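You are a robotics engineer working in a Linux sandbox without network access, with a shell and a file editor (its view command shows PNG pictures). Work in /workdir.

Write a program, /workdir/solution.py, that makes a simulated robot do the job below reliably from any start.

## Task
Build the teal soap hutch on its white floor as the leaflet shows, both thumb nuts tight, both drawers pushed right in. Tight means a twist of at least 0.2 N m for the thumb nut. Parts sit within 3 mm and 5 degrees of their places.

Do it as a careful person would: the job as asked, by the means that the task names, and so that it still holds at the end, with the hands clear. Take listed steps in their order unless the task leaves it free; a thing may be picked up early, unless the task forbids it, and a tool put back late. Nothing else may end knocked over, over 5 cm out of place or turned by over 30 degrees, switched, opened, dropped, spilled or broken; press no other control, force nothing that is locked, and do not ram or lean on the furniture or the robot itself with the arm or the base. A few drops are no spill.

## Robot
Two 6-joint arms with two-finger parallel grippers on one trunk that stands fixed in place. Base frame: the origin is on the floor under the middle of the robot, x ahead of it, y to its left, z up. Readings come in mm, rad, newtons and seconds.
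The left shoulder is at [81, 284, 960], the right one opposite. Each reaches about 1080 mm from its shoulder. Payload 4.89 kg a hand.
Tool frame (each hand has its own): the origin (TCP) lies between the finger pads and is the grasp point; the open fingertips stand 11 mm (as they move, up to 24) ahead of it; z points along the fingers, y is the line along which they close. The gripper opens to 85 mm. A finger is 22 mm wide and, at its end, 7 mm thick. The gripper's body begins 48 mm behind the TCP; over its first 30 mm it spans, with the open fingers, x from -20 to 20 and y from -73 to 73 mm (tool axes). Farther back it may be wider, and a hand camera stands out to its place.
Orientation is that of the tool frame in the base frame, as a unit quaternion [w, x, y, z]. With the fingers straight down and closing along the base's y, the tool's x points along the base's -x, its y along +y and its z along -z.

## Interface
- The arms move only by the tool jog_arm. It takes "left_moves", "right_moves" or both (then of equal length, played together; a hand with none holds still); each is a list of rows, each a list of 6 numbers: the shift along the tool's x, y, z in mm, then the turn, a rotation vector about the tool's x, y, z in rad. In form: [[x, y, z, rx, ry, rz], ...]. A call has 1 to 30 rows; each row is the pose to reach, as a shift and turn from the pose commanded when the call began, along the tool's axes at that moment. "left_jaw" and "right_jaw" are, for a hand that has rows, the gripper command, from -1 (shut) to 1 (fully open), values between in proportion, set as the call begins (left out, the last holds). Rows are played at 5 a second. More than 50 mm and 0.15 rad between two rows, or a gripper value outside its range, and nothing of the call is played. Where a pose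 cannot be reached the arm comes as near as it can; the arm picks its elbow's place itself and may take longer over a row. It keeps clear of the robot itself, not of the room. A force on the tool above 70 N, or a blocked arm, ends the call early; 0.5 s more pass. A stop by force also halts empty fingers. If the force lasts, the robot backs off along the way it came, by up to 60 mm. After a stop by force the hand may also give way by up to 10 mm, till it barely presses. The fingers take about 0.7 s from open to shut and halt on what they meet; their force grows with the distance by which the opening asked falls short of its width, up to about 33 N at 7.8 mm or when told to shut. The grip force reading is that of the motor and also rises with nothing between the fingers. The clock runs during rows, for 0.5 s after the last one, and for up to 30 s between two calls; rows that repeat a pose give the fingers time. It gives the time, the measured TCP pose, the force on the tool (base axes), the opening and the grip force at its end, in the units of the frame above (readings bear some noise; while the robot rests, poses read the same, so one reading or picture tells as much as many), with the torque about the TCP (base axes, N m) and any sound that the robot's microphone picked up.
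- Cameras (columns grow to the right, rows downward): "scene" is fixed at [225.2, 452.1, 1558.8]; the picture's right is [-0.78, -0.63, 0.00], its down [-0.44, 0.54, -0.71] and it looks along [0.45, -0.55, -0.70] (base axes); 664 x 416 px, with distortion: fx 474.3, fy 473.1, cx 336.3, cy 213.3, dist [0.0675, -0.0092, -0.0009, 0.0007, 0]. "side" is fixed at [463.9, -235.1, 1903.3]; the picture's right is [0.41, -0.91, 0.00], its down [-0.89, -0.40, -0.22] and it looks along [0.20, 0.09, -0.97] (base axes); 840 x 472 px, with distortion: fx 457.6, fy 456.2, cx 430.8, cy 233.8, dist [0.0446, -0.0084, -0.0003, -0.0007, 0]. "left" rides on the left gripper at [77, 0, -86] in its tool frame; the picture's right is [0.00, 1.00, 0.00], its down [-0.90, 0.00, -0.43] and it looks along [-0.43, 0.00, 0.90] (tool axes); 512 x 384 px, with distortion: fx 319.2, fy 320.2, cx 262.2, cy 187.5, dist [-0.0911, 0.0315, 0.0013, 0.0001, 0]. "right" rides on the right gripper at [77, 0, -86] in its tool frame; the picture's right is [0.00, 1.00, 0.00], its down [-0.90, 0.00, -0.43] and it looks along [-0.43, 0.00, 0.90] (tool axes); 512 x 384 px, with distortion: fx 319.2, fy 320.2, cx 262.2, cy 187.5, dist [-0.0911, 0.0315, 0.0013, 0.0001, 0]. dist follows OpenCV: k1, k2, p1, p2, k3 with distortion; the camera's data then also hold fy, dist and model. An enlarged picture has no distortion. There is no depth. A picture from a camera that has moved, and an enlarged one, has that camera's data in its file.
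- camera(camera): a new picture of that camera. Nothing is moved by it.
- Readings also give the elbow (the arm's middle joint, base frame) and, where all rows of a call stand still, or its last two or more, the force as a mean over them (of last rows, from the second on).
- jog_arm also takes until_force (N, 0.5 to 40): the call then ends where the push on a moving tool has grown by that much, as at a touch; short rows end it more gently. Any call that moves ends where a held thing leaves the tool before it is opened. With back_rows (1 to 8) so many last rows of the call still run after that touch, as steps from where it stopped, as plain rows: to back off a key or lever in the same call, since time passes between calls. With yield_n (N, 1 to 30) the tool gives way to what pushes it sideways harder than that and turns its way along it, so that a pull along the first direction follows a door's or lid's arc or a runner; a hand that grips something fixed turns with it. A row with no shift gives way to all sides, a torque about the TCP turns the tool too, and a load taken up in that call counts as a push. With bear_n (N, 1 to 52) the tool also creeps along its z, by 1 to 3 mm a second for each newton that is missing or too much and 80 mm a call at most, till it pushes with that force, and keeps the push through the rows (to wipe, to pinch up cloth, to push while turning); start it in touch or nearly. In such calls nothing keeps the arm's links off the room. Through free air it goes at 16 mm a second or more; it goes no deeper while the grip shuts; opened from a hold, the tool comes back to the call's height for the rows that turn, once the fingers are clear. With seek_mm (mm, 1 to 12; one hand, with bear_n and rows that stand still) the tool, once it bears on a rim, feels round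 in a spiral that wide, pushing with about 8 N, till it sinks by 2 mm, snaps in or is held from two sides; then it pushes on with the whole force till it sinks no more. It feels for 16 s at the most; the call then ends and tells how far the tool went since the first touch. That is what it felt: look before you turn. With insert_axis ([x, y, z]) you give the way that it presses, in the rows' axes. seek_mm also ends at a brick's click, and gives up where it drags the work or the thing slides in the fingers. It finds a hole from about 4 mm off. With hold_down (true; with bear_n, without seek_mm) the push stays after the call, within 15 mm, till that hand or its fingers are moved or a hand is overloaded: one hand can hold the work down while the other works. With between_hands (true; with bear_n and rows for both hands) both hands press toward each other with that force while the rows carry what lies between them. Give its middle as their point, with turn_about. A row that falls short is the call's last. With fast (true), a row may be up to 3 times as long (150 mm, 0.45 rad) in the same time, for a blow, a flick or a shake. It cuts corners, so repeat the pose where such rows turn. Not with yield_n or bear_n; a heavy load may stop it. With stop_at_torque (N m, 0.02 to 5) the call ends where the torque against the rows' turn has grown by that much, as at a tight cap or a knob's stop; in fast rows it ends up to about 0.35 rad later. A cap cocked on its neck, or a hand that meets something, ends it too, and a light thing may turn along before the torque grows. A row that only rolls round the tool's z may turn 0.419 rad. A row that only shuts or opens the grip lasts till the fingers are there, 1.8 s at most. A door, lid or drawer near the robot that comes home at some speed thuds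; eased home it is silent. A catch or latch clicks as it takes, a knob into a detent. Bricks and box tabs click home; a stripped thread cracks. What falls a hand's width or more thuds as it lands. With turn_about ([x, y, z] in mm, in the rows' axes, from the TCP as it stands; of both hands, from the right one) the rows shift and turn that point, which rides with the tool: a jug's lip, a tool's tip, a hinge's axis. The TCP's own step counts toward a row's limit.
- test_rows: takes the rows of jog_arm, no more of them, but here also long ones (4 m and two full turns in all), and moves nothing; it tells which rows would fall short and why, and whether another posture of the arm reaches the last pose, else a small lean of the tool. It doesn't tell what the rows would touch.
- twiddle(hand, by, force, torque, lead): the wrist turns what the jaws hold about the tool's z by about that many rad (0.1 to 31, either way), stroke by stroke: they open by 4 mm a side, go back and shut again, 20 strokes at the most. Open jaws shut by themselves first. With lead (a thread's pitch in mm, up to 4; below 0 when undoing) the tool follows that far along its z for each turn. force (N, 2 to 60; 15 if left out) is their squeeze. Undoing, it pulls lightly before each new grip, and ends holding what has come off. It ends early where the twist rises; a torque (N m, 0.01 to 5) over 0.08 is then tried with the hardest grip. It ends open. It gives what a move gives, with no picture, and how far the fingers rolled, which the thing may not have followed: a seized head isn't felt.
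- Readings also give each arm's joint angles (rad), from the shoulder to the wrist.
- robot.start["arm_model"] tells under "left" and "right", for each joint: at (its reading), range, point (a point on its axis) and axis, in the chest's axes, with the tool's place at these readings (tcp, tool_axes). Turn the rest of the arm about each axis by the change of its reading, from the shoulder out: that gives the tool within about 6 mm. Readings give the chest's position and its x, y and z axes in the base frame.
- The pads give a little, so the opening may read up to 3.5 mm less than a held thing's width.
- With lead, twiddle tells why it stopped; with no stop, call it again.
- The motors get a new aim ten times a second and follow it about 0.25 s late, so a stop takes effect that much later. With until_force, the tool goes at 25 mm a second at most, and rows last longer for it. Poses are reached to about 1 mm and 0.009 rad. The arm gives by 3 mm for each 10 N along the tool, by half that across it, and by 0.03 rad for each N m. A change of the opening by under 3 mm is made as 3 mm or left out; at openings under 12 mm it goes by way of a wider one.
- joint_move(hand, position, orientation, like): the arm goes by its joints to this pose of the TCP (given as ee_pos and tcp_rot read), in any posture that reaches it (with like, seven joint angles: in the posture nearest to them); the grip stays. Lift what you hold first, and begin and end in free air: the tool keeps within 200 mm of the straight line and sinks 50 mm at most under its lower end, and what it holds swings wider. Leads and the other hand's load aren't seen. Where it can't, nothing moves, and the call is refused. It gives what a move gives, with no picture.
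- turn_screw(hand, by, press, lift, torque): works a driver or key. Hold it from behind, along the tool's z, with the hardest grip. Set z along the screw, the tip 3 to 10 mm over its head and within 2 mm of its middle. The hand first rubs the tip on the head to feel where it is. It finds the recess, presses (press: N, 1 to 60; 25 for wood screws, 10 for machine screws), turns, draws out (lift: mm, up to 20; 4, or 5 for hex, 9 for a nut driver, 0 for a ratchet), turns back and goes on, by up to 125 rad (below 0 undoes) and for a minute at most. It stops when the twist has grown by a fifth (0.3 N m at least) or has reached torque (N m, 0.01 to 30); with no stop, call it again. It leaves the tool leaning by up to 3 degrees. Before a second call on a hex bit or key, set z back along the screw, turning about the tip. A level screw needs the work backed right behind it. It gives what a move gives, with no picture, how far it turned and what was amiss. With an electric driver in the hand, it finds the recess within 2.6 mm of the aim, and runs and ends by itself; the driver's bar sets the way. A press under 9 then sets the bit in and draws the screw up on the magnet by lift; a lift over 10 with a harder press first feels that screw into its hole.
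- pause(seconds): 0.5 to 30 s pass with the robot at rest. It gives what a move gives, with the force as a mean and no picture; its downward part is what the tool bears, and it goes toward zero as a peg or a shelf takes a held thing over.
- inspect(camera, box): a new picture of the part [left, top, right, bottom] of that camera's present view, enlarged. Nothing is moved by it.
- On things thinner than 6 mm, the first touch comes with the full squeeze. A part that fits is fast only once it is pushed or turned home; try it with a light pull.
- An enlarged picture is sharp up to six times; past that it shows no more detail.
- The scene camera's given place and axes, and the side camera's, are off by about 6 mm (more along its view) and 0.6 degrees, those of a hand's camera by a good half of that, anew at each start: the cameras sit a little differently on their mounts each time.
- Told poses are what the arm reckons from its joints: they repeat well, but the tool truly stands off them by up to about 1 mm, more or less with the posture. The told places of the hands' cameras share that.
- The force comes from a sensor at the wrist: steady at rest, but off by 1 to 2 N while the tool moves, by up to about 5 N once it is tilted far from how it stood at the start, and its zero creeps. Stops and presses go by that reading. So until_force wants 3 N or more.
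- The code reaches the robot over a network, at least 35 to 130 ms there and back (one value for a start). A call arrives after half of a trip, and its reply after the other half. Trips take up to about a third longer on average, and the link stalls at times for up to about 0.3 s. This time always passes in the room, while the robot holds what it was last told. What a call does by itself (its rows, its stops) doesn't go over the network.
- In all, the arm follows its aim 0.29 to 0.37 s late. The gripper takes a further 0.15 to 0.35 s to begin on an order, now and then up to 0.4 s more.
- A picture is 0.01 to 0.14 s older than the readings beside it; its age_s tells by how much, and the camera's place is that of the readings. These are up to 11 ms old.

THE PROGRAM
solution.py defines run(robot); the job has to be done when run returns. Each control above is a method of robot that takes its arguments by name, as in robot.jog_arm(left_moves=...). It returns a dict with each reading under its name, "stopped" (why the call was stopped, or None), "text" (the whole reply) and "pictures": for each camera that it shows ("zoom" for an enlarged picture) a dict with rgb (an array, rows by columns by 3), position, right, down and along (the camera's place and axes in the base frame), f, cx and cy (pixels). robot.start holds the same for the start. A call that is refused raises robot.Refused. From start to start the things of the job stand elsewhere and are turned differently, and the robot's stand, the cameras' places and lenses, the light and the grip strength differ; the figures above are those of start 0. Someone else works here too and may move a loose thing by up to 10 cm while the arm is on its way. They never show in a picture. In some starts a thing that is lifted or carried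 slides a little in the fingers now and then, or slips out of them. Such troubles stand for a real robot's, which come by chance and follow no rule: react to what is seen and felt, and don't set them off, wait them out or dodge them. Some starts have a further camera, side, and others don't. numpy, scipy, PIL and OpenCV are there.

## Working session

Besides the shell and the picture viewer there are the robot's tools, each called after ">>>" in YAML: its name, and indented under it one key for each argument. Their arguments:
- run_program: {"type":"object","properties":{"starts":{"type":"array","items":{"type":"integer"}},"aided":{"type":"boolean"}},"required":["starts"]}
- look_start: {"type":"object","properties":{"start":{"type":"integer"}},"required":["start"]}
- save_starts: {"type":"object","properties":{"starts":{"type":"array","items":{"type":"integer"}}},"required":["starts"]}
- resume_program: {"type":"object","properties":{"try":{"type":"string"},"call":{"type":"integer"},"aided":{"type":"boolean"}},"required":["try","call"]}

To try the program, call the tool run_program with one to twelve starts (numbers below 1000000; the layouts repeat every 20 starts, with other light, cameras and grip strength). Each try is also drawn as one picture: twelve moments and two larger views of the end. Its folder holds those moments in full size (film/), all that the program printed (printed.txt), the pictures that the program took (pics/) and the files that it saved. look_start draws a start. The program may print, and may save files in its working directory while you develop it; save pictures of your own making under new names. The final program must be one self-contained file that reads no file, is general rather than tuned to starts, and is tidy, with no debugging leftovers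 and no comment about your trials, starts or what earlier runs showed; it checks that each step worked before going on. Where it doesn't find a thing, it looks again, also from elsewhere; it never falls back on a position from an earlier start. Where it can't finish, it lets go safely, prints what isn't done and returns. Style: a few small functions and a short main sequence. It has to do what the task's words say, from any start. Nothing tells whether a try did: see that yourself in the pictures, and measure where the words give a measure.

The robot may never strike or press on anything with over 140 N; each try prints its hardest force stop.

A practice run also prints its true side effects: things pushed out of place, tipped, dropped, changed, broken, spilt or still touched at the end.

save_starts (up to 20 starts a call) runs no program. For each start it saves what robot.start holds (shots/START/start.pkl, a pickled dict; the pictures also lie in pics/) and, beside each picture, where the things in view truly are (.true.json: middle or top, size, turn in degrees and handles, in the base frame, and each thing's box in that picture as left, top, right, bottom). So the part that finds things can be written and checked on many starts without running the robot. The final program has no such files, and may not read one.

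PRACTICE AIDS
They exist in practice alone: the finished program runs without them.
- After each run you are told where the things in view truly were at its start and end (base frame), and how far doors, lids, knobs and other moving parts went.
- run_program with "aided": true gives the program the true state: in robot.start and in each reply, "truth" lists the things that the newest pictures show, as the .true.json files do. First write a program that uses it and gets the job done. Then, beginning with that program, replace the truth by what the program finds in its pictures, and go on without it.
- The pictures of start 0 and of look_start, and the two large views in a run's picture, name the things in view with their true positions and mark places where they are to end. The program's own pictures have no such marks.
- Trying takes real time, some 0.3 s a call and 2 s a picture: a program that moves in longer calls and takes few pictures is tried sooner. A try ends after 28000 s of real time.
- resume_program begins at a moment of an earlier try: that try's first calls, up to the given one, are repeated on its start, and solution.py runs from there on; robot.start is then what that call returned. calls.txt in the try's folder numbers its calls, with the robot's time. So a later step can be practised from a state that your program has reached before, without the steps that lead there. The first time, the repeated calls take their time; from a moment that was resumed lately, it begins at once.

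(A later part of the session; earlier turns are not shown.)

```bash
cd /workdir; wc -l src/*.py; nproc; cat tmp/w4.py; cat tmp/cC.py
```

```text
  271 src/a2_parts.py
  173 src/a_geom.py
  113 src/b2_search.py
  239 src/b_see.py
  254 src/c_arm.py
  171 src/d_plan.py
  177 src/e_find.py
  372 src/f_build.py
  131 src/zdev.py
 1901 total
2
from cases import *
def setpose(a,P,o):
    a.cell.reading[a.name+'_ee_pos']=P[:3,3].tolist(); a.cell.reading[a.name+'_tcp_rot']=np.roll(Rotation.from_matrix(P[:3,:3]).as_quat(),1).tolist(); a.cell.reading[a.name+'_opening']=o; a.aim=P
for i in map(int,sys.argv[1:]):
    run,k=CASES[i]; c,parts,part,n=case(run,k); out=f'{run} {k} {part.name}:'
    for a in c.arms: setpose(a,a.rest,85)
    t=time.time(); pl=way_home(c,part); origin=part.pose; a=pl.arm
    print(out,a.name,pl.cost,part.brush,pl.grip.pose[:3,2],pl.way.finish.__name__,pl.way.cost,[p[:3,3] for p in pl.way.held],time.time()-t)
    tool=pl.way.held[-1]@pl.grip.pose; setpose(a,tool,5.7)
    for swing in (0,30,55,80):
        part.pose=turn_at(placed(tool,17*Z),unit(np.cross(origin[:3,2],Z)),swing)@pl.way.held[-1]; a.load=part; a.grip=inv(part.pose)@tool
        t=time.time(); p2=way_down(c,pl,part,origin); P=p2.goal.pose; t=time.time()-t
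        r=a.route(READY@p2.way.held[0]@a.grip)
        print('  swing',swing,'->',P[:3,3],np.degrees(np.arctan2(P[1,0],P[0,0])).round(),'up',P[2,2],'cost',round(p2.way.cost,1),a.posture(P@a.grip)[3:],'route',r and len(r),f'{t:.0f}s',flush=True)
def topple(cell, parts, part, way=None, dy=None):
    way = way or rng.choice([-1, 1])
    pl = way_home(cell, part); arm = pl.arm; take(cell, pl, part)
    at = cell.floor.pose @ shift(-10, 60 * way if dy is None else dy, 0)
    goal = at @ shift(z=FLOOR_TOP + 30) @ turn(X, 18 * way)
    arm.travel(goal @ arm.grip); arm.slide(shift(z=-22) @ arm.aim, 4, until_force=4)
    origin = part.pose; arm.load = None; arm.jaws(80); arm.slide(arm.aim @ shift(z=-90), 10)
    search(cell, part, origin); return way
def show(arm, part, tag):
    arm.snap(); e, q = true_of(part); print("  PROBE", tag, q and (q["centre"], q["yaw"], q["tilt"]))
def stud_probe(cell, parts, part):
    topple(cell, parts, part)
    options = []
    for t in (90, 75, 60):
        for g in pinches([(35, 0, 179)], 90, 5.7, (t, -t), 0, 0):
            side = np.sign(g.pose[1, 2]); axes = g.pose.copy(); axes[:3, 3] = 0
            pose = part.pose @ shift(35, 0, 178.5) @ axes @ shift(z=6.3 - fingertip(5.7))
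            for arm in cell.arms:
                near = [pose, pose @ shift(z=-30), pose @ shift(z=-70)]
                if pose[2, 2] < 0: options.append((strain(arm, near, near, 20, cell.obstacles(part), 4) + abs(t - T0) / 5, len(options), arm, pose, t))
    cost, _, arm, pose, t = min(options); print("  PROBE grip", cost, arm.name, t, fmt(pose[:3, 3]), fmt(pose[:3, 2], 2))
    g = Grip(0, inv(part.pose) @ pose, 5.7, np.array([35., 0, 178]))
    approach(cell, Plan(0, arm, g, SAME, None, None), part); print("  PROBE grasp", grasp(arm, g))
    p0 = arm.aim; foot = placed(part.pose, [35, 0, 0]); d = foot - p0[:3, 3]
    end = np.array([min(p0[0, 3], 760) - p0[0, 3], 0.5 * d[1], BENCH + 290 - p0[2, 3]])
    for k in np.linspace(0, 1, 7)[1:]:
        arm.slide(shift(end[0] * k * k, end[1] * k * k, end[2] * k) @ p0, 6, until_force=15); show(arm, part, f"lift {k:.2f}")
    hang = arm.aim; s = np.sign(d[1])
    for a in (20, 40, 20, 0):
        arm.slide(turn_at(hang[:3, 3], X, -s * a) @ hang, 8); show(arm, part, f"turn {a}")
    arm.other.watch(placed(hang, [[0, 0, 0], [0, 0, 200]]), X - 0.4 * Z); arm.other.snap()
    arm.slide(shift(z=-60) @ arm.aim, 5, until_force=5); arm.jaws(30)
    return "probed"
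T0 = 90
SCRIPT = [(4, stud_probe)]
```

```bash
cd /workdir; cat src/d_plan.py
```

```text
# ---------------------------------------------------------------- choosing a hand and a grip

STAND_OFF = 70.0
SEATED = 4.0  # how far off its place a seated part may seem to be, at its worst point
EASY = 40.0  # the cost up to which a plan is good enough to count on
SLACK = 4.0  # by how much the margins may shrink once the part is in the hand
READY = shift(-15, 0, 28)  # leaves room for a part that has slid down in the fingers
Plan = collections.namedtuple("Plan", "cost arm grip take goal way")


def wider(grip):
    return min(grip.width + grip.play, WIDE)


def offset(part, pose):
    """How far the part lies from a pose, at its worst point."""
    return min(np.linalg.norm(part.points() - part.at(pose @ alike).points(), axis=1).max() for alike in part.alike)


def strain(arm, poses, near, opening, things, slack=0.0):
    """What it costs to go through poses at the edge of the reach, and through near close to things."""
    spare = np.array([arm.spare(pose) for pose in poses])
    if spare.min() < 4 - slack:
        return np.inf
    gaps = np.concatenate([arm.gaps(pose, opening, things) for pose in near])
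    if gaps.min() < 0.5 - slack:
        return np.inf
    return np.exp(2 - spare / 14).sum() + np.exp(0.5 - gaps / 4).sum() - 6 * min(gaps.min() - 0.5, 0)


def way_out(part, grip):
    """The moves that lift a part clear; a tall one that leans is first stood up on its foot."""
    up = part.pose[:3, 2]
    angle = np.degrees(np.arccos(min(up[2], 1))) * (part.tall and grip.cost < RARE)
    turns = [turn_at(part.pose[:3, 3], unit(np.cross(up, Z)), angle * k) for k in np.linspace(0, 1, round(angle / 10) + 1)]
    return turns[1:] + [shift(z=45 if part.tall else 30) @ turns[-1]]


def best_take(cell, arm, part, grip):
    """The least strain of taking the part, the fingertips as level as can be, and the turn of the part to do it with."""
    options = [(np.inf, None)]
    takes = [alike @ grip.skew for alike in part.alike]
    slants = np.abs([(part.pose @ take @ grip.pose)[2, 1] for take in takes])
    for take in itertools.compress(takes, slants < slants.min() + 0.13):
        pose = part.pose @ take @ grip.pose
        if pose[2, 2] < 0:
            near = [pose, pose @ shift(z=-30), pose @ shift(z=-STAND_OFF)]
            lifted = [move @ pose for move in way_out(part.at(part.pose @ take), grip)]
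            slack = part.brush * (grip.cost >= RARE)
            options.append((strain(arm, near + lifted, near + lifted[:-1], wider(grip), cell.obstacles(), slack), take))
    return min(options, key=lambda option: option[0])


def best_way(cell, arm, part, grip, goal, turns, slack=0.0):
    """The easiest way to the goal, in the base frame, for a part in this grip and turned by one of the turns."""
    options = []
    for alike, way in itertools.product(turns, goal.ways(grip)):
        held, after = ([goal.pose @ pose @ alike for pose in poses] for poses in (way.held, way.after))
        helper, near = [goal.pose @ pose for pose in way.helper], [pose @ grip.pose for pose in held + after]
        near.append(near[-1] @ shift(z=-40))
        cost = way.cost + strain(arm, near + [READY @ near[0]], near, wider(grip), cell.obstacles(part), slack)
        cost += 40 * any(arm.other.spare(pose) < 4 for pose in helper)
        options.append(Way(cost, held, way.finish, after, helper, alike))
    return min(options, key=lambda way: way.cost)


def choose(cell, part, goal, most=np.inf, grips=None):
    """The easiest plan to take a part from where it lies to the goal, or None."""
    best = Plan(most, None, None, None, None, None)
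    for grip, arm in itertools.product(sorted(grips or part.grips, key=lambda grip: grip.cost), cell.arms):
        cost, take = best_take(cell, arm, part, grip) if grip.cost < best.cost else (np.inf, None)
        if grip.cost + cost < best.cost:
            way = best_way(cell, arm, part, grip, goal, [alike for alike in part.alike if alike[2, 2] > 0])
            best = min(best, Plan(grip.cost + cost + way.cost, arm, grip, take, goal, way), key=lambda plan: plan.cost)
    return best if best.arm else None


@contextlib.contextmanager
def imagined(poses):
    """Thinks of things as lying elsewhere for a while."""
    real = {thing: thing.pose for thing in poses}
    for thing, pose in poses.items():
        thing.pose = pose
    yield
    for thing, pose in real.items():
        thing.pose = pose


def spots(cell, part, rest):
    """Free places for a part to rest, on the bench or the hutch's floor, those near it and square to the hutch first."""
    step, margin = (30, 35) if part.small else (10, 7)
    options = []
    for x, y in itertools.product(*(np.arange(low, high, step) for low, high in zip(*cell.span))):
        for angle, level in itertools.product((0, 15, -15, 45, -45, 90, -90, 180), (BENCH, cell.floor.pose[2, 3] + FLOOR_TOP)):
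            pose = shift(x, y, level) @ turn(Z, angle) @ rest
            far, turned = np.hypot(x - part.pose[0, 3] + 35, y - part.pose[1, 3]), apart(part.pose, pose)[1]
            options.append((far + (abs(angle) + turned) / 2, len(options), pose))
    for _, _, pose in sorted(options):
        points = placed(pose, part.dots)
        if (cell.span[0] < points[:, :2]).all() and (points[:, :2] < cell.span[1]).all():
            feet = points[points[:, 2] < points[:, 2].min() + 0.5]
            borne = np.minimum(feet[:, 2] - BENCH, cell.floor.distance(feet)).max() < 1
            if borne and all(clearances(cell, part, shift(z=up) @ pose).min() > up - 1 for up in (0, margin)):
                yield pose


def carried(cell, part, grips, spot):
    return choose(cell, part, Goal(spot, (), from_above(15)), grips=grips)


def dragged(cell, part, grips, spot):
    way = [part.pose @ twist(share * step_between(part.pose, spot)) for share in np.linspace(0.2, 1, 9)]
    if apart(part.pose, spot)[1] < 25 and min(clearances(cell, part, shift(z=2) @ pose).min() for pose in way) > 1:
        return choose(cell, part, Goal(spot, (), lambda grip: [Way(0, [SAME], drag)]), grips=grips)
    return None


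def hoisted(cell, part, grip):
    """A plan to lift a fallen part till it can hang free, drawing it nearer no sooner than need be."""
    x, _, z = placed(part.pose, grip.point)
    pull, rise = min(cell.span[0][0] + 160 - x, 0), BENCH + 270 - z
    end = shift(pull, 0, rise) @ part.pose
    ways = [Way(6 * share, [inv(end) @ shift(share * pull, 0, rise - 110) @ part.pose, SAME], hoist) for share in (0, 0.4, 0.8)]
    return choose(cell, part, Goal(end, (), lambda grip: ways), grips=part.hangs)


def handy(cell, part, spot, built=()):
    """Tells whether the part could be built in from this spot, once these others are."""
    with imagined({part: spot, **{other: other.home.pose for other in built}}):
        return choose(cell, part, part.home, EASY) is not None


def detour(cell, part, built=()):
    """A plan to move the part to a handy spot or to right it, or None."""
    for moved_to, grips in ((carried, part.grips), (dragged, part.pads)):
        grips = [grip for grip in grips if any(best_take(cell, arm, part, grip)[0] < np.inf for arm in cell.arms)]
        for rest in part.rests if grips else []:
            for spot in itertools.islice(spots(cell, part, rest), 40):
                plan = moved_to(cell, part, grips, spot)
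                if plan and (rest[2, 2] > part.pose[2, 2] + 0.5 or handy(cell, part, spot, built)):
                    return plan
    return hoisted(cell, part, part.hangs[0]) if part.hangs else None


def way_home(cell, part):
    """The next plan that gets the part nearer to its place, or None once it is there."""
    if offset(part, part.home.pose) < SEATED:
        return None
    for part.brush in (2.0, 4.5, 8.0):
        plan = choose(cell, part, part.home) or detour(cell, part)
        if plan:
            return plan
    raise Failure(f"no hand gets at the {part.name}")


def way_aside(cell, part, built):
    """A plan to move a part that these others would bar the way to, once they are built in, or else None."""
    return None if handy(cell, part, part.pose, built) else detour(cell, part, built)


def way_down(cell, plan, part, origin):
    """A plan to put a held part down: where it was taken from or, if it is tall and had fallen, at a handy spot."""
    def down_at(spot):
        goal = Goal(spot, (), from_above(45 if part.tall else 25))
        return plan._replace(goal=goal, way=best_way(cell, plan.arm, part, grip, goal, [SAME], SLACK * (spot is origin)))

    grip, free = plan.grip._replace(pose=plan.arm.grip), part.rests and part.tall and origin[2, 2] < 0.99
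    plans = (plan for plan in map(down_at, spots(cell, part, SAME) if free else []) if plan.way.cost < EASY / 2)
    return next((plan for plan in itertools.islice(plans, 30) if handy(cell, part, plan.goal.pose)), None) or down_at(origin)
```

```bash
cd /workdir; cat src/f_build.py
```

```text
# ---------------------------------------------------------------- taking a part

def glance(cell, arm, part):
    """Measures with one picture where the part lies; tells whether it is still there."""
    spread = np.sqrt(np.square([[2, 2, 0.3], [0.005, 0.005, 0.02]]) @ part.pose[:3, :3] ** 2).ravel()
    score, pose = likeness([arm.snap(part.points(), part.detail)], part, cell.others(part), spread, wobble=(0.1, 0.0003))
    if score > STILL_THERE:
        part.pose = pose
    return score > STILL_THERE


def grasp(arm, grip):
    """Shuts the fingers; tells whether the part is between them."""
    arm.jaws(0)
    return abs(arm.opening - grip.width + 1) < 3.5


def approach(cell, plan, part):
    """Leads the open fingers to their grip, after a look whether the part is still there."""
    arm, grip = plan.arm, plan.take @ plan.grip.pose
    arm.other.park()
    arm.travel(part.pose @ grip @ shift(z=-STAND_OFF), wider(plan.grip))
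    if not glance(cell, arm, part):
        raise Trouble(f"the {part.name} is not where it was")
    arm.slide(part.pose @ grip @ shift(z=-48))
    arm.slide(part.pose @ grip, 5, until_force=8)


def take(cell, plan, part):
    arm = plan.arm
    approach(cell, plan, part)
    if not grasp(arm, plan.grip):
        arm.jaws(wider(plan.grip))
        raise Trouble(f"the fingers missed the {part.name}")
    part.pose = part.pose @ plan.take
    arm.load, arm.grip = part, inv(part.pose) @ arm.pose
    for pose in [move @ arm.aim for move in way_out(part, plan.grip)]:
        arm.slide(pose, 10)


def drag(cell, plan, part):
    """Presses the open fingertips on a part that no grip gets at, and drags it to the goal."""
    arm = plan.arm
    approach(cell, plan, part)
    arm.play([arm.aim] * 8, bear_n=10)
    arm.slide(plan.goal.pose @ inv(part.pose) @ arm.aim, 3, bear_n=10)
    part.pose = plan.goal.pose
    draw_back(arm)


# ---------------------------------------------------------------- putting a part in

SNUG = np.array([1.5, 1.5, 1.5, 0.006, 0.006, 0.006])
NUDGES = [(0, 0), (0, 0), (0, 1), (0, -1), (1, 0), (-1, 0)]
PITCH = 1.0
TIGHT = 0.2  # N m


def observe(plan, part, along):
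    """Takes the other hand's camera to the front or the side of the goal, whichever looks more nearly along a line."""
    arm, way = plan.arm, plan.way
    sight = max((X, -arm.other.side * Y), key=lambda sight: abs(sight @ along))
    arm.other.watch(surroundings(part, [part.pose, plan.goal.pose]), sight - 0.6 * Z,
                    keep_off=[pose @ arm.grip for pose in way.held + way.after])


def measure(cell, plan, part, guesses, thorough=False):
    """Measures the part against the things that take it; tells whether it was seen.

    Guesses are poses with their spreads, the likeliest first. Both cameras take a picture;
    to be thorough the free one takes another from a right angle.
    """
    points, free = surroundings(part, [pose for pose, _ in guesses]), plan.arm.other
    pictures = [plan.arm.snap(points, part.detail), free.snap(points, part.detail)]
    if thorough:
        observe(plan, part, pictures[1].pose[:3, 0])
        pictures.append(free.snap(points, part.detail))
    fit(pictures, cell.things, {}, cell.hutch, wobble=(2, 0.003))
    mates, options = [thing for thing in cell.hutch if thing.name in plan.goal.mates], []
    for pose, spread in guesses:
        score, pose = likeness(pictures, part.at(pose), cell.others(part), spread, mates, wobble=(0.7, 0.001))
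        options.append((score - 0.05 * bool(options), pose))
        if options[0][0] > 0.85:
            break
    score, part.pose = max(options, key=lambda option: option[0])
    return score > STILL_THERE


def loosened(arm, swing):
    """Guesses for a load that has slid down between the pads, or swung round by up to so many degrees."""
    across, middle = np.abs(arm.grip[:3, 1]), placed(arm.pose, 14 * Z)
    moves = [shift(z=-3), shift(z=-15), *(turn_at(middle, arm.pose[:3, 1], angle) for angle in range(-swing, swing + 1, 12) if angle)]
    return [(move @ arm.load.pose, np.r_[5 - 3.5 * across, 0.005 + 0.06 * across]) for move in moves]


def hoist(cell, plan, part):
    """Lifts a fallen part by one end, and finds how far it has swung down."""
    arm = plan.arm
    take(cell, plan, part)
    for pose in plan.way.held:
        arm.slide(pose @ arm.grip, 6, until_force=15)
    observe(plan, part, arm.pose[:3, 1])
    if measure(cell, plan, part, loosened(arm, 96), thorough=True):
        arm.grip = inv(part.pose) @ arm.pose


def measure_grip(cell, plan, thorough=False):
    """Finds how the load sits in the fingers. Gives by how much that has changed, which is without end if it is not seen."""
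    arm, part, before = plan.arm, plan.arm.load, plan.arm.load.pose
    guesses = [(before, SNUG), *loosened(arm, 36)]
    if not (measure(cell, plan, part, guesses[:3], thorough) or measure(cell, plan, part, guesses, not thorough)):
        part.pose = before
        return np.inf
    arm.grip = inv(part.pose) @ arm.pose
    return offset(part, before)


def line_up(cell, plan):
    """Holds the load right at the start of its way in; gives that way."""
    arm, change = plan.arm, measure_grip(cell, plan)
    point = placed(arm.grip @ inv(plan.grip.pose), plan.grip.point)
    way = best_way(cell, arm, arm.load, plan.grip._replace(pose=arm.grip, point=point), plan.goal, [plan.way.turn], SLACK)
    for _ in range(3):
        if change + way.cost < np.inf:
            arm.slide(way.held[0] @ arm.grip, 8)
            change = measure_grip(cell, plan, thorough=True)
            if change < 3:
                return way
    raise Trouble(f"the {arm.load.name} does not sit right in the fingers")


def follow(arm, poses, finish):
    """Leads the load gently through the poses and finishes there; tells whether that worked, and backs out if not."""
    back = []
    for pose in poses:
        back.insert(0, arm.aim)
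        stride = np.clip(apart(arm.load.pose, pose)[0] / 10, 1.2, 5)
        if arm.slide(pose @ arm.grip, stride, until_force=7) and offset(arm.load, pose) > 2.5:
            break
    else:
        if finish():
            return True
    for pose in back:
        arm.slide(pose, 8)
    return False


def put_in(cell, plan, part):
    arm = plan.arm
    arm.travel(READY @ plan.way.held[0] @ arm.grip)
    observe(plan, part, arm.pose[:3, 1])
    for nudge in NUDGES:
        way = line_up(cell, plan)
        if follow(arm, [shift(*nudge) @ pose for pose in way.held], lambda: way.finish(cell, plan, way)):
            return
        arm.slide(READY @ arm.aim, 8)
    raise Trouble(f"the {part.name} does not go in")


# ---------------------------------------------------------------- the last touch for each kind of part

def release(plan, depth=14):
    """Lowers the load till it rests on something, and opens the fingers."""
    plan.arm.slide(shift(z=-depth) @ plan.arm.aim, 1.2, until_force=4)
    plan.arm.load = None
    plan.arm.jaws(wider(plan.grip))


def draw_back(arm):
    arm.slide(arm.aim @ shift(z=-40), 5, until_force=5)


def check(cell, plan, part):
    """Draws the hand back and measures where the part has ended, once more if that seems off its goal."""
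    draw_back(plan.arm)
    for thorough in (False, True):
        seen = measure(cell, plan, part, [(plan.goal.pose, SNUG), (part.pose, 4 * SNUG)], thorough)
        if seen and offset(part, plan.goal.pose) < SEATED:
            break
    if not seen:
        raise Trouble(f"the {part.name} is not where it was put")
    return True


def set_down(cell, plan, way):
    part = plan.arm.load
    release(plan)
    return check(cell, plan, part)


def feet_in(cell, plan):
    """Tells whether both corners of the leaning panel are seen in the grooves."""
    seen = measure_grip(cell, plan) < np.inf
    heights = placed(inv(plan.goal.pose) @ plan.arm.load.pose, plan.arm.load.corners)[:, 2]
    print("  feet", heights.reshape(2, 2, 2).min((0, 2)) - CHEEK_HEIGHT)
    return seen and heights.reshape(2, 2, 2).min((0, 2)).max() < CHEEK_HEIGHT - 1.6


def lower_in(cell, plan, way):
    return feet_in(cell, plan) and follow(plan.arm, way.after, lambda: set_down(cell, plan, way))


def reach_under(cell, arm, part, poses):
    """Leads the open fingers under the panel, if they get there; gives the poses that let it down and draw them out."""
    if strain(arm, poses, poses, WIDE, cell.obstacles(part), SLACK) == np.inf or not arm.route(poses[0]):
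        return []
    arm.travel(poses[0], WIDE)
    return poses[:1] if arm.slide(poses[1], 12) else poses[2:]


def stand_up(cell, plan, way):
    """Pushes the leaning panel upright, so that it slides down its grooves, on the other hand's fingers if they reach."""
    arm, part, home = plan.arm, plan.arm.load, plan.goal.pose
    if not feet_in(cell, plan):
        return False
    lowering = reach_under(cell, arm.other, part, way.helper)
    leaning, arm.load = arm.aim, None
    arm.jaws(wider(plan.grip) - 4)
    arm.slide(way.after[0] @ arm.grip, 4, opening=LOOSE)
    arm.slide(way.after[1] @ arm.grip, 3, until_force=5)
    for pose in lowering:
        arm.other.slide(pose, 5, until_force=10)
    part.pose = home
    observe(plan, part, X)
    measure(cell, plan, part, [(home, SNUG), (home @ shift(z=CHEEK_HEIGHT), 4 * SNUG)])
    if offset(part, home) < 50:
        return check(cell, plan, part)
    arm.slide(leaning, 3, until_force=5)
    if not grasp(arm, plan.grip):
        raise Trouble("the back panel is stuck in its grooves")
    arm.load, part.pose = part, arm.pose @ inv(arm.grip)
    return False


def felt_twist(arm, centre):
    """The twist that the wrist feels about the upright line through the centre."""
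    lever = (arm.pose[:3, 3] - centre) / 1000
    return arm.read("ft_torque")[2] + np.cross(lever, arm.read("ft_force"))[2]


def wind(plan, stroke, limit):
    """Turns the gripped nut by one stroke and lets go. Where the twist reaches the limit, the hand creeps on
    till that is ample or grows no more. Gives the twist that the nut then took."""
    arm, centre, twists = plan.arm, plan.goal.pose[:3, 3], []
    ample = felt_twist(arm, centre) + 2.3 * TIGHT
    if arm.play(stroke, stop_at_torque=limit):
        for count in range(14):
            arm.play([turn_at(centre, Z, -2.5) @ arm.aim] * 3)
            twists.append(felt_twist(arm, centre))
            if twists[-1] > ample or count - np.argmax(twists) > 3:
                break
    arm.jaws(wider(plan.grip))
    print("  twist", twists and round(np.mean(sorted(twists)[-2:]) - felt_twist(arm, centre), 2))
    return np.mean(sorted(twists)[-2:]) - felt_twist(arm, centre) if twists else 0.0


def screw_on(cell, plan, way):
    """Turns the nut down stroke by stroke, slowly once it nears the roof, till it is tight.
    The more strokes in a row say so, the less margin is kept for the sensor's noise."""
    def swing(start, end, step):
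        return [way.after[0] @ turn(Z, -angle) @ arm.grip for angle in np.linspace(start, end, int(abs(end - start) / step) + 2)[1:]]

    arm, part = plan.arm, plan.arm.load
    arm.slide(shift(z=-6) @ arm.aim, 1, until_force=4)
    seen = measure_grip(cell, plan) < np.inf
    height = part.pose[2, 3] - plan.goal.pose[2, 3]
    if not seen or height > 8.2:
        return False
    span, lift, twists, arm.load = apart(way.after[0], way.after[-1])[1], shift(z=height - 1), [0.0], None
    while height > -7 and len(twists) < 90:
        if not grasp(arm, plan.grip):
            arm.jaws(wider(plan.grip))
            raise (Trouble if len(twists) < 4 else Failure)("the fingers missed the thumb nut")
        step, limit = (7.6, 2.2 * TIGHT) if height > 1.5 else (4.1, 1.25 * TIGHT)
        twists.append(wind(plan, [lift @ pose for pose in swing(0, span, step)], limit))
        if any(min(twists[-count:]) > TIGHT * (1 + count ** -2) for count in (1, 2, 3)):
            part.pose = plan.goal.pose
            draw_back(arm)
            return True
        angle = apart(way.after[0] @ arm.grip, arm.aim)[1]
        height, lift = height - PITCH * angle / 360, SAME
        arm.play(swing(angle, 0, 7.6))
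        arm.sync()
    raise Failure("the thumb nut does not get tight")


def push_home(cell, plan, way):
    """Lets the drawer go, half way in, and eases it home with the fingertips, one on each side of its knob."""
    arm, part, options = plan.arm, plan.arm.load, []
    release(plan)
    draw_back(arm)
    for grip in pinches([(-80, 0, 24)], 0, 26, range(30, 71, 10)):
        near = [shift(-18) @ part.pose @ grip.pose, shift(-8) @ plan.goal.pose @ grip.pose]
        options.append((strain(arm, near, near, wider(grip), cell.obstacles(part)) + 99 * (near[0][0, 2] < 0), near, grip))
    _, near, grip = min(options, key=lambda option: option[0])
    arm.travel(near[0] @ shift(z=-20), wider(grip))
    arm.slide(near[0], 10)
    arm.slide(near[1], 3, until_force=8)
    part.pose = plan.goal.pose
    for _ in range(3):
        touched = arm.slide(shift(16) @ arm.aim, 0.6, until_force=4)
        gap = part.distance(gripper(round(arm.opening)).at(arm.pose).points()).min()
        print("  gap", gap)
        if touched and gap < 1.5:
            draw_back(arm)
            return True
    raise Failure("the drawer does not go right in")


# ---------------------------------------------------------------- the job

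def let_go(arm):
    """Sets the load down where it is, if there is one."""
    if arm.load:
        part, arm.load = arm.load, None
        arm.slide(shift(z=BENCH - 5 - part.points()[:, 2].min()) @ arm.aim, 3, until_force=4)
        part.pose = arm.pose @ inv(arm.grip)
        arm.jaws(min(arm.opening + 14, WIDE))


def handle(cell, part, next_plan):
    """Moves the part by one plan after another, starting afresh from wherever a mishap leaves it."""
    plan = origin = None
    for _ in range(10):
        holding = plan and plan.arm.load
        plan = way_down(cell, plan, part, origin) if holding else next_plan(cell, part)
        if plan is None:
            return
        try:
            if plan.way.finish in (drag, hoist):
                origin = part.pose
                plan.way.finish(cell, plan, part)
                continue
            if not holding:
                origin = part.pose @ plan.take
                take(cell, plan, part)
            put_in(cell, plan, part)
        except Trouble as trouble:
            print(f"Trying again: {trouble}.")
            if holding or not plan.arm.load:
                let_go(plan.arm)
                draw_back(plan.arm)
                search(cell, part, origin)
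    raise Failure(f"the {part.name} does not get to its place")


def stand_clear(arm):
    """Sets down what the hand may still hold, and takes the arm out of the way."""
    with contextlib.suppress(Failure):
        if arm.load:
            let_go(arm)
            draw_back(arm)
        arm.park()


def run(robot):
    cell = Cell(robot)
    parts = [*map(dowel, HOLES), cheek("right cheek", -1), cheek("left cheek", 1), panel(), shelf(), rod(), roof(),
             nut(-1), nut(1), drawer(1), drawer(-1)]
    try:
        find_all(cell, parts)
        handle(cell, parts[9], functools.partial(way_aside, built=parts[:9]))
        for part in parts:
            handle(cell, part, way_home)
            part.pose = part.home.pose
            cell.hutch.append(part)
    except Failure as failure:
        print(f"Stopped: {failure}. Not done:", ", ".join(part.name for part in parts if part not in cell.hutch))
    for arm in cell.arms:
        stand_clear(arm)
```

```bash
cd /workdir; cat src/a2_parts.py; cat tmp/cases.py
```

```text
# ---------------------------------------------------------------- the parts

HOLES = [(x, y) for y in (-135, 135) for x in (40, -55)]
PEGS = (-54, -18, 18, 54)
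FLOOR_TOP, CHEEK_HEIGHT, DOWEL_DEPTH = 18.0, 165.0, 13.0
LOOSE = 38.0  # the opening at which the back panel can swing upright between leaning fingers


def floor_shape():
    jig = [unmarked(box("wood", (x * i, 103 * i), (y * j, 168 * j), (0, 11)))
           for i in (-1, 1) for j in (-1, 1) for x, y in ((48, 150.5), (85.5, 111))]
    return [box("white", (-84.9, 85), both(300), (0, 18)), box("teal", (-85, -84.9), both(300), (0, 17.9)),
            box("wood", (-75, 65), both(8), (18, 29.5)), *(peg("dark", hole, 10.3, 2, 18, 18.05) for hole in HOLES), *jig]


def dowel_shape():
    return [turned("wood", (0, 0), (5.3, 8, 8, 5.3), (0, 2.5, 32.5, 35))]


def strip_shape():
    return [box("wood", both(30), both(160), (-5, 12.5)), *(peg("dark", (0, y), 10.3, 2, 12.5, 12.55) for y in PEGS),
            *(peg("white", (0, y), 7, 2, 12.5, 12.55) for y in (-72, 72))]


def comb_shape():
    bars = [(x - 9, x + 9) for x in (-24.5, 60.5)]
    return [*(box("wood", xs, ys, (-5, 34.5)) for xs in bars for ys in ((-22, -8), (8, 62), (78, 132), (139, 156.5))),
            *(unmarked(box("wood", xs, (-21.9, 156.4), (-5, -0.1))) for xs in bars)]


def rests_shape():
    return [*(box("wood", (6 * i, 22 * i), (90.5 * j, 108.5 * j), (-29, 3.5)) for i in (-1, 1) for j in (-1, 1)),
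            *(unmarked(box("wood", both(43), (90.6 * j, 108.4 * j), (-29, -5))) for j in (-1, 1))]


def cheek_shape(inward):
    low = [(-85, 0), (85, 0), (85, 100), (-54, 100), (-54, 86.7), (-66, 86.7), (-66, 100), *arc((-73, 88), 12, 90, 180, 5)]
    high = [(85, 100), (85, 165), *arc((22, 145), 20, 90, 180, 6), *arc((-33, 135), 35, 0, -90, 8)]
    return [prism("teal", low, 1, *both(15)), prism("teal", high, 1, *both(15)), peg("steel", (35, 0), 5.7, 2, 165, 190),
            box("wood", (-74, 66), (7.5 * inward, 15.5 * inward), (52, 60)),
            box("wood", (70.5, 77.2), (1.5 * inward, 7.52 * inward), (1, 165.02))]


def shelf_shape():
    return [box("white", (-68, 77), both(253), (0, 8.6)), box("white", (-77, -68), both(253), (0, 19.4)),
            box("white", (-40, 77), both(9), (8.6, 41.4))]


def rod_shape():
    return [peg("steel", (0, 0), 9.5, 1, *both(289)), *(peg("steel", (0, 0), 15, 1, s * 144.5, s * 154) for s in (-1, 1))]


def roof_shape():
    return [box("teal", both(75), both(300), (0, 15)), box("teal", (28.5, 37.5), both(220), (15, 43)),
            *(peg("dark", (-12.5, y), 7.5, 2, 15, 15.05) for y in (-135, 135))]


def nut_shape():
    return [peg("brass", (0, 0), 18.3, 2, 0, 4.8), turned("brass", (0, 0), (27, 27, 22.5), (4.8, 15.7, 16.8))]


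def drawer_shape():
    return [box("teal", (-77, -68), both(121), (0, 49.3)), box("white", (71, 77), both(109), (0, 45)),
            *(box("white", (-68, 77), (s * 54.5, s * 60.5), (0, 45)) for s in (-1, 1)),
            box("white", (-68, 71), both(109), (0, 4)),
            peg("white", (0, 27), 9, 0, -88.5, -77), peg("white", (0, 27), 17, 0, -94, -88.5)]


def fingertip(opening):
    """How far the fingertips stand ahead of the TCP."""
    return np.sqrt(57 ** 2 - (opening / 2 - 5) ** 2) - 32.6


def hand_shape(opening):
    gap, tip = opening / 2, fingertip(opening)
    finger = [(gap, tip), (gap + 7.5, tip), (gap + 7.5, tip - 8), (gap + 14, tip - 8), (gap + 14, tip - 42), (gap, tip - 42)]
    links = [(gap, tip - 43), (gap + 14, tip - 36), (gap + 32, tip - 42), (62 + 0.12 * opening, -62 - 0.3 * opening),
             (45, -100), (0, -100), (0, -47), (0.7 * gap, -47)]
    return [*(prism("dark", np.array(part) * [side, 1], 0, *both(width))
              for part, width in ((finger, 22), (links, 36)) for side in (-1, 1)),
            box("dark", (58, 95), both(28), (-116, -80)), box("dark", (-54, -30), both(28), (-116, -80)),
            prism("dark", arc((0, 0), 39, 0, 315, 8), 2, -200, -100)]


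# A grip is the tool's pose, seen from the part; play is how much wider the fingers come in, and skew how the part
# swings round as they shut. A goal is a place for a part, with the names of the things that take it there and
# a function that gives the ways in for a grip. A way holds the part's poses, seen from the goal, up to where
# a function takes over to finish, those that the hand then goes on to, and those of a helping hand.
Grip = collections.namedtuple("Grip", "cost pose width point play skew", defaults=[14, SAME])
Goal = collections.namedtuple("Goal", "pose mates ways")
Way = collections.namedtuple("Way", "cost held finish after helper turn", defaults=[(), (), SAME])
CHEEKS = ("right cheek", "left cheek")
RARE = 8.0  # the cost of a grip that is only meant for a fallen part


def pinches(points, yaw, width, tilts, cost=0.0, short=0.0):
    """Grips whose fingertips cross one of the points, the first being the best, or end so far short of it.

    At yaw 0 they close along y.
    """
    return [Grip(cost + 0.3 * k + (tilt / 40) ** 2,
                 shift(*point) @ turn(Z, yaw + flip) @ shift(-short * np.sign(tilt)) @ fingers_down(0, tilt)
                 @ shift(-np.clip(0.3 * tilt, -11, 11), 0, -fingertip(width)), width, np.array(point, float))
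            for k, point in enumerate(points) for flip in (0, 180) for tilt in tilts]


def regripped(pose, grips):
    """The same grips on a part that is turned by pose."""
    return [grip._replace(pose=inv(pose) @ grip.pose) for grip in grips]


def or_narrow(grips):
    """The grips, and the same again for tight places."""
    return grips + [grip._replace(cost=grip.cost + 4, play=6) for grip in grips]


def spins(axis, step, span=360):
    return [turn(axis, angle) for angle in range(0, span, step)]


def flat(height=0.0, step=5, span=360):
    """The ways in which a thing may stand on the bench."""
    return [shift(z=BENCH + height) @ spin for spin in spins(Z, step, span)]


def spun(rest, step, span):
    return [spin @ rest for spin in spins(Z, step, span)]


class Part(Thing):
    """A thing to build in; lies are the ways in which it is laid out, and home is its goal."""

    alike = [SAME]  # the turns that leave it looking the same
    rests = [SAME]  # the ways in which it can be put on the bench
    falls = []  # the ways in which it may lie once it has fallen, if they are few
    pads = []  # the ways in which open fingertips can press on it to drag it
    hangs = []  # the grips by which it can be hoisted once it has fallen flat
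    detail = 1.0  # less if its edges are soft
    sinks = 0.0  # how deep it may stand in a hole
    brush = 2.0  # how far the fingers may brush other things to get at it once it has fallen

    def __init__(self, name, solids, lies, grips, home, **traits):
        super().__init__(name, solids)
        self.lies, self.grips, self.home = lies, grips, home
        self.size = np.ptp(self.dots, axis=0).max()
        self.small, self.tall = self.size < 50, self.corners[:, 2].max() > 100
        vars(self).update(traits)


def from_above(height, end=0.0):
    return lambda grip: [Way(0, [shift(z=z) for z in (height, height - 12, end)], set_down)]


def shelf_ways(grip):
    """Rolled, the shelf is narrower and can't catch the edge of a cheek; it is levelled between them."""
    level = [shift(-30, 0, 4), shift(z=4), SAME]
    return [Way(0, [shift(x, 0, 32) @ turn_at(4.3 * Z, X, roll) for x in (-165, -147, -30)] + level, set_down)
            for roll in (-13, 13)]


def drawer_ways(grip):
    return [Way(0, [*(shift(x, 0, 3) for x in (-163, -135, -60)), shift(-60)], push_home)]


def panel_ways(grip):
    """The panel is set into the mouths of its grooves leaning, one corner after the other, and drawn against their
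    front walls. An arm that is too short to hold it upright then pushes it upright with loosened fingers, and the
    other hand lets it down."""
    def leaning(lean):
        sideways = (-2.5, -2.5, -2.5, -2.5, 2.5, 3, 3.5, 2.5)
        left = ((2, 7), (2, -2), (-3.5, -2), (-1, -3.5), (-1, -3.5), (-1, -3.5), (-1.5, -3.5), (-1.5, -3.5))
        right = ((2, 13), (2, 4.5), (2, 4.5), (2, 4), (2, 4), (2, -2.5), (-4, -3), (-1.5, -4.5))
        return [twist([(x + u) / 2, y, CHEEK_HEIGHT + (z + w) / 2, (z - w) / 265, 0, (u - x) / 265]) @ turn_at(-3 * X, Y, -lean)
                for y, (x, z), (u, w) in zip(sideways, left, right)]

    def pushed(lean):
        tilts = turn(Y, -lean), turn_at(grip.point, Y, -lean - 15)
        return [shift(z=CHEEK_HEIGHT - 3) @ tilt @ shift((LOOSE - grip.width) / 2) for tilt in tilts]

    under = [shift(x, 0, z) @ fingers_down(0, tilt) @ shift(11, 0, -fingertip(WIDE))
             for x, z, tilt in ((-190, 150, 70), (11, 144, 70), (11, 90, 52), (10, 34, 38), (-20, 38, 38))]
    return [Way(0, leaning(14), lower_in, [shift(z=z) for z in (CHEEK_HEIGHT - 5, CHEEK_HEIGHT - 20, 80, 0)]),
            *(Way(7 + lean / 3, leaning(lean), stand_up, pushed(lean), under) for lean in range(15, 34, 3))]


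def roof_ways(grip):
    """The holes have play enough for the roof to lean a little."""
    return [Way(lean / 2, [shift(z=z) @ turn_at((-37.5, 0, 0), Y, -lean) for z in (31, 19, 0)], set_down) for lean in (0, 2, 4)]


def rod_ways(grip):
    return [Way(roll / 40, [shift(z=z) @ turn(Y, -roll) for z in (22, 11)], set_down) for roll in (0, 15, 30, 45)]


def nut_ways(grip):
    """The hand screws the nut down in strokes, the longer the better."""
    return [Way(120 / half, [shift(z=z) @ turn(Z, half) for z in (16, 6.5)], screw_on,
                [turn(Z, half * k) for k in (1, 0.5, 0, -0.5, -1)]) for half in (30, 45, 60)]


def either_way_up(turns, height):
    return [*turns, *(spin @ turn_at(height / 2 * Z, X, 180) for spin in turns)]


def dowel(hole):
    """One that has fallen over is taken at a slant, or first pulled into the open by whatever grip gets at it."""
    lying = shift(z=4) @ turn(Y, 90) @ shift(z=-17.5)
    slanted = [grip for z in (12, 2, -8) for tilt in (45, 60, 75, 90)
               for grip in pinches([(0, 0, z)], 0, 8, (tilt, -tilt), RARE, 22 * np.cos(np.radians(tilt)) - 3.3)[:2]]
    skewed = [grip._replace(cost=grip.cost + abs(angle) / 4, play=6 + abs(angle) / 2.5, skew=turn_at(grip.point + 14 * Z, X, angle))
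              for grip in slanted for angle in (-40, -25, 25, 40)]
    by_ends = pinches([(0, 0, 0.8)], 90, 35, (0,), RARE + 4) + pinches([(0, 0, 0.8)], 90, 35, (-38, 38), RARE + 4, 2)
    grips = pinches([(0, 0, 17)], 0, 8, range(-40, 41, 10))[:9] + or_narrow(slanted + regripped(lying, by_ends)) + skewed
    return Part("dowel", dowel_shape(), flat(5, span=1), grips,
                Goal(shift(*hole, FLOOR_TOP - DOWEL_DEPTH), ["floor"], from_above(DOWEL_DEPTH + 6, 3)),
                alike=either_way_up(spins(Z, 15), 35), rests=[lying], sinks=DOWEL_DEPTH,
                falls=[SAME, *spun(lying, 15, 180), *spun(turn(Y, 20), 60, 360)])


def cheek(name, side):
    by_stud = [grip for tilt in (45, 60, 75, 90, 100) for grip in pinches(
        [(35, 0, 168.5)], 90, 5.7, (tilt, -tilt), RARE + abs(90 - tilt) / 6, 22 * max(np.cos(np.radians(tilt)), 0) - 6.3)]
    return Part(name, cheek_shape(-side), flat(5), pinches([(14, 0, 126), (-15, 0, 74), (-32, 0, 68)], 0, 15, range(-60, 61, 10)),
                Goal(shift(0, 135 * side, FLOOR_TOP), ["floor", "dowel"], from_above(35 - DOWEL_DEPTH + 6)), hangs=or_narrow(by_stud))


def panel():
    grips = [grip for y in range(-60, 61, 20)
             for grip in pinches([(0, y, 126), (0, y, 136)], 90, 6, range(-70, 71, 10), (y / 30) ** 2)]
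    return Part("back panel", [box("white", both(6), both(265), (0, 162.5))], flat(5, span=180), grips,
                Goal(shift(73.8, 0, FLOOR_TOP), CHEEKS, panel_ways), alike=either_way_up(spins(Z, 180), 162.5), rests=[])


def shelf():
    return Part("shelf", shelf_shape(), flat(), pinches([(x, 0, 13) for x in (0, 15, -15, 30, -25)], 0, 9, range(-30, 31, 10)),
                Goal(shift(-7, 0, FLOOR_TOP + 60), CHEEKS, shelf_ways))


def rod():
    grips = [grip for y in (0, -30, 30) for grip in pinches([(0, y, -9)], 90, 9.5, range(-40, 41, 10), abs(y) / 30)]
    grips += or_narrow([grip for y in range(-120, 121, 30) for z in (-5.3, -3)
                        for grip in pinches([(0, y, z)], 90, 9.5, range(-40, 41, 20), RARE + (y / 30) ** 2 + z + 5.3)])
    return Part("rod", rod_shape(), flat(29, 3, 180), grips, Goal(shift(-60, 0, FLOOR_TOP + 91.5), CHEEKS, rod_ways),
                alike=spins(Z, 180), rests=[shift(z=7.5)], falls=spun(shift(z=7.5), 3, 180))


def roof():
    """It is heavy enough to swing between the pads unless it is taken near its middle."""
    grips = [grip for y in range(-60, 61, 15) for point, width, cost in (((33, y, 19), 9, 0), ((0, y, 3.5), 75, 1))
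             for grip in pinches([point], 90, width, range(-60, 61, 10), cost + (y / 18) ** 2)]
    return Part("roof", roof_shape(), flat(step=4), grips,
                Goal(shift(47.5, 0, FLOOR_TOP + CHEEK_HEIGHT), CHEEKS, roof_ways),
                pads=pinches([(-8, 0, 19)], 0, WIDE, range(-30, 31, 10)))


def nut(side):
    """One that has fallen over is righted by a quarter turn at a time; out of a corner it is first taken by its faces."""
    edgeways, over = shift(z=13.5) @ turn(Y, 90) @ shift(z=-10), turn_at(8.4 * Z, X, 180)
    slanted = pinches([(0, 0, 2.5)], 0, 27, (45, -45), RARE, 3.5)
    by_faces = regripped(edgeways, pinches([(-1.6, 0, 6)], 90, 16.8, range(-40, 41, 20), RARE + 4))
    return Part("thumb nut", nut_shape(), flat(span=1),
                or_narrow(pinches([(0, 0, 4)], 0, 27, range(-40, 41, 10))[:9] + slanted + regripped(over, slanted) + by_faces),
                Goal(shift(35, 135 * side, FLOOR_TOP + CHEEK_HEIGHT + 15), CHEEKS, nut_ways),
                alike=spins(Z, 15), rests=[SAME, edgeways], falls=[SAME, over, *spun(edgeways, 30, 360)], detail=0.45)


def drawer(side):
    return Part("drawer", drawer_shape(), flat(), pinches([(-72.5, y, 24) for y in (25, -25)], 90, 9, range(-30, 31, 10)),
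                Goal(shift(-6.2, 65.75 * side, FLOOR_TOP), ["floor", *CHEEKS], drawer_ways))
import re,glob,pickle,sys
sys.path.insert(0,'/workdir/tmp')
from d2 import *
def case(run,k):
    """the cell just after the last search of step k, with the part where the program saw it"""
    T=open(f'/workdir/runs/{run}/printed.txt').read(); blk=[b for b in re.split(r'^== ',T,flags=re.M)[1:] if b.split()[0]==str(k)][-1]
    n=int(re.findall(r'close look#(\d+)',blk)[-1]); lay=int(run.split('start')[1])%20
    c,parts=nominal(lay); d=pickle.load(open(f'/workdir/runs/{run}/snap{n:04d}.pkl','rb')); pool=list(c.things); c.hutch=[c.floor]
    for name,P,h in d['things']:
        t=min([t for t in pool if t.name==name],key=lambda t:np.linalg.norm(t.home.pose[:2,3]-P[:2,3]) if h and hasattr(t,'home') else (1000*(t is parts[k] and len([q for q in pool if q.name==name])>1 and False)+np.linalg.norm(t.pose[:2,3]-P[:2,3]))); pool.remove(t); t.pose=P
        if h and t is not c.floor: c.hutch.append(t)
    for t in pool: c.things.remove(t)
    m=re.findall(r'close look#\d+ \S+ \[(.*?)\] \[(.*?)\]',blk)[-1]; mid,up=(np.array(v.split(),float) for v in m)
    part=min([p for p in parts if p.name==parts[k].name and p in c.things and p not in c.hutch],key=lambda p:np.linalg.norm(placed(p.pose,p.corners.mean(0))-mid))
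    cand=re.findall(r'cands \S+?@\[(.*?)\](-?\d+)/(\d+)',blk)[-1]; yaw=float(cand[1])
    up=unit(up); x=np.array([np.cos(np.radians(yaw)),np.sin(np.radians(yaw)),0]); 
    x=unit(x-up*(x@up)) if abs(up[2])<0.5 and part.size>50 else unit(np.r_[x[:2],-(x@up)/up[2]]) if abs(up[2])>0.2 else unit(np.cross(up,Z))
    P=np.eye(4); P[:3,:3]=np.c_[x,np.cross(up,x),up]; P[:3,3]=mid-P[:3,:3]@part.corners.mean(0)
    if part.name!='rod': part.pose=P
    return c,parts,part,n
CASES=[('028_start136',5),('029_start157',5),('029_start143',1),('029_start143',8),('029_start149',8),('029_start156',8),('029_start146',11),('029_start152',11),('029_start149',10),('029_start140',13),('029_start146',13),('029_start141',7)]
if __name__=='__main__':
    import cv2
    ims=[]
    for run,k in CASES:
        c,parts,part,n=case(run,k); print(run,k,n,part.name,np.round(placed(part.pose,part.corners.mean(0))),np.round(part.pose[:3,:3].T,2).tolist(),round(clearances(c,part,part.pose).min(),1))
        im=cv2.imread(f'/workdir/runs/{run}/fit{n:04d}.jpg'); w=im.shape[1]//4; im=cv2.resize(im[:,:w],(400,300)); cv2.putText(im,f'{run[-3:]} {k}',(4,16),0,0.6,(0,255,255),2); ims.append(im)
    cv2.imwrite('/workdir/tmp/m1.png',np.vstack([np.hstack(ims[i:i+4]) for i in range(0,12,4)]))
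```

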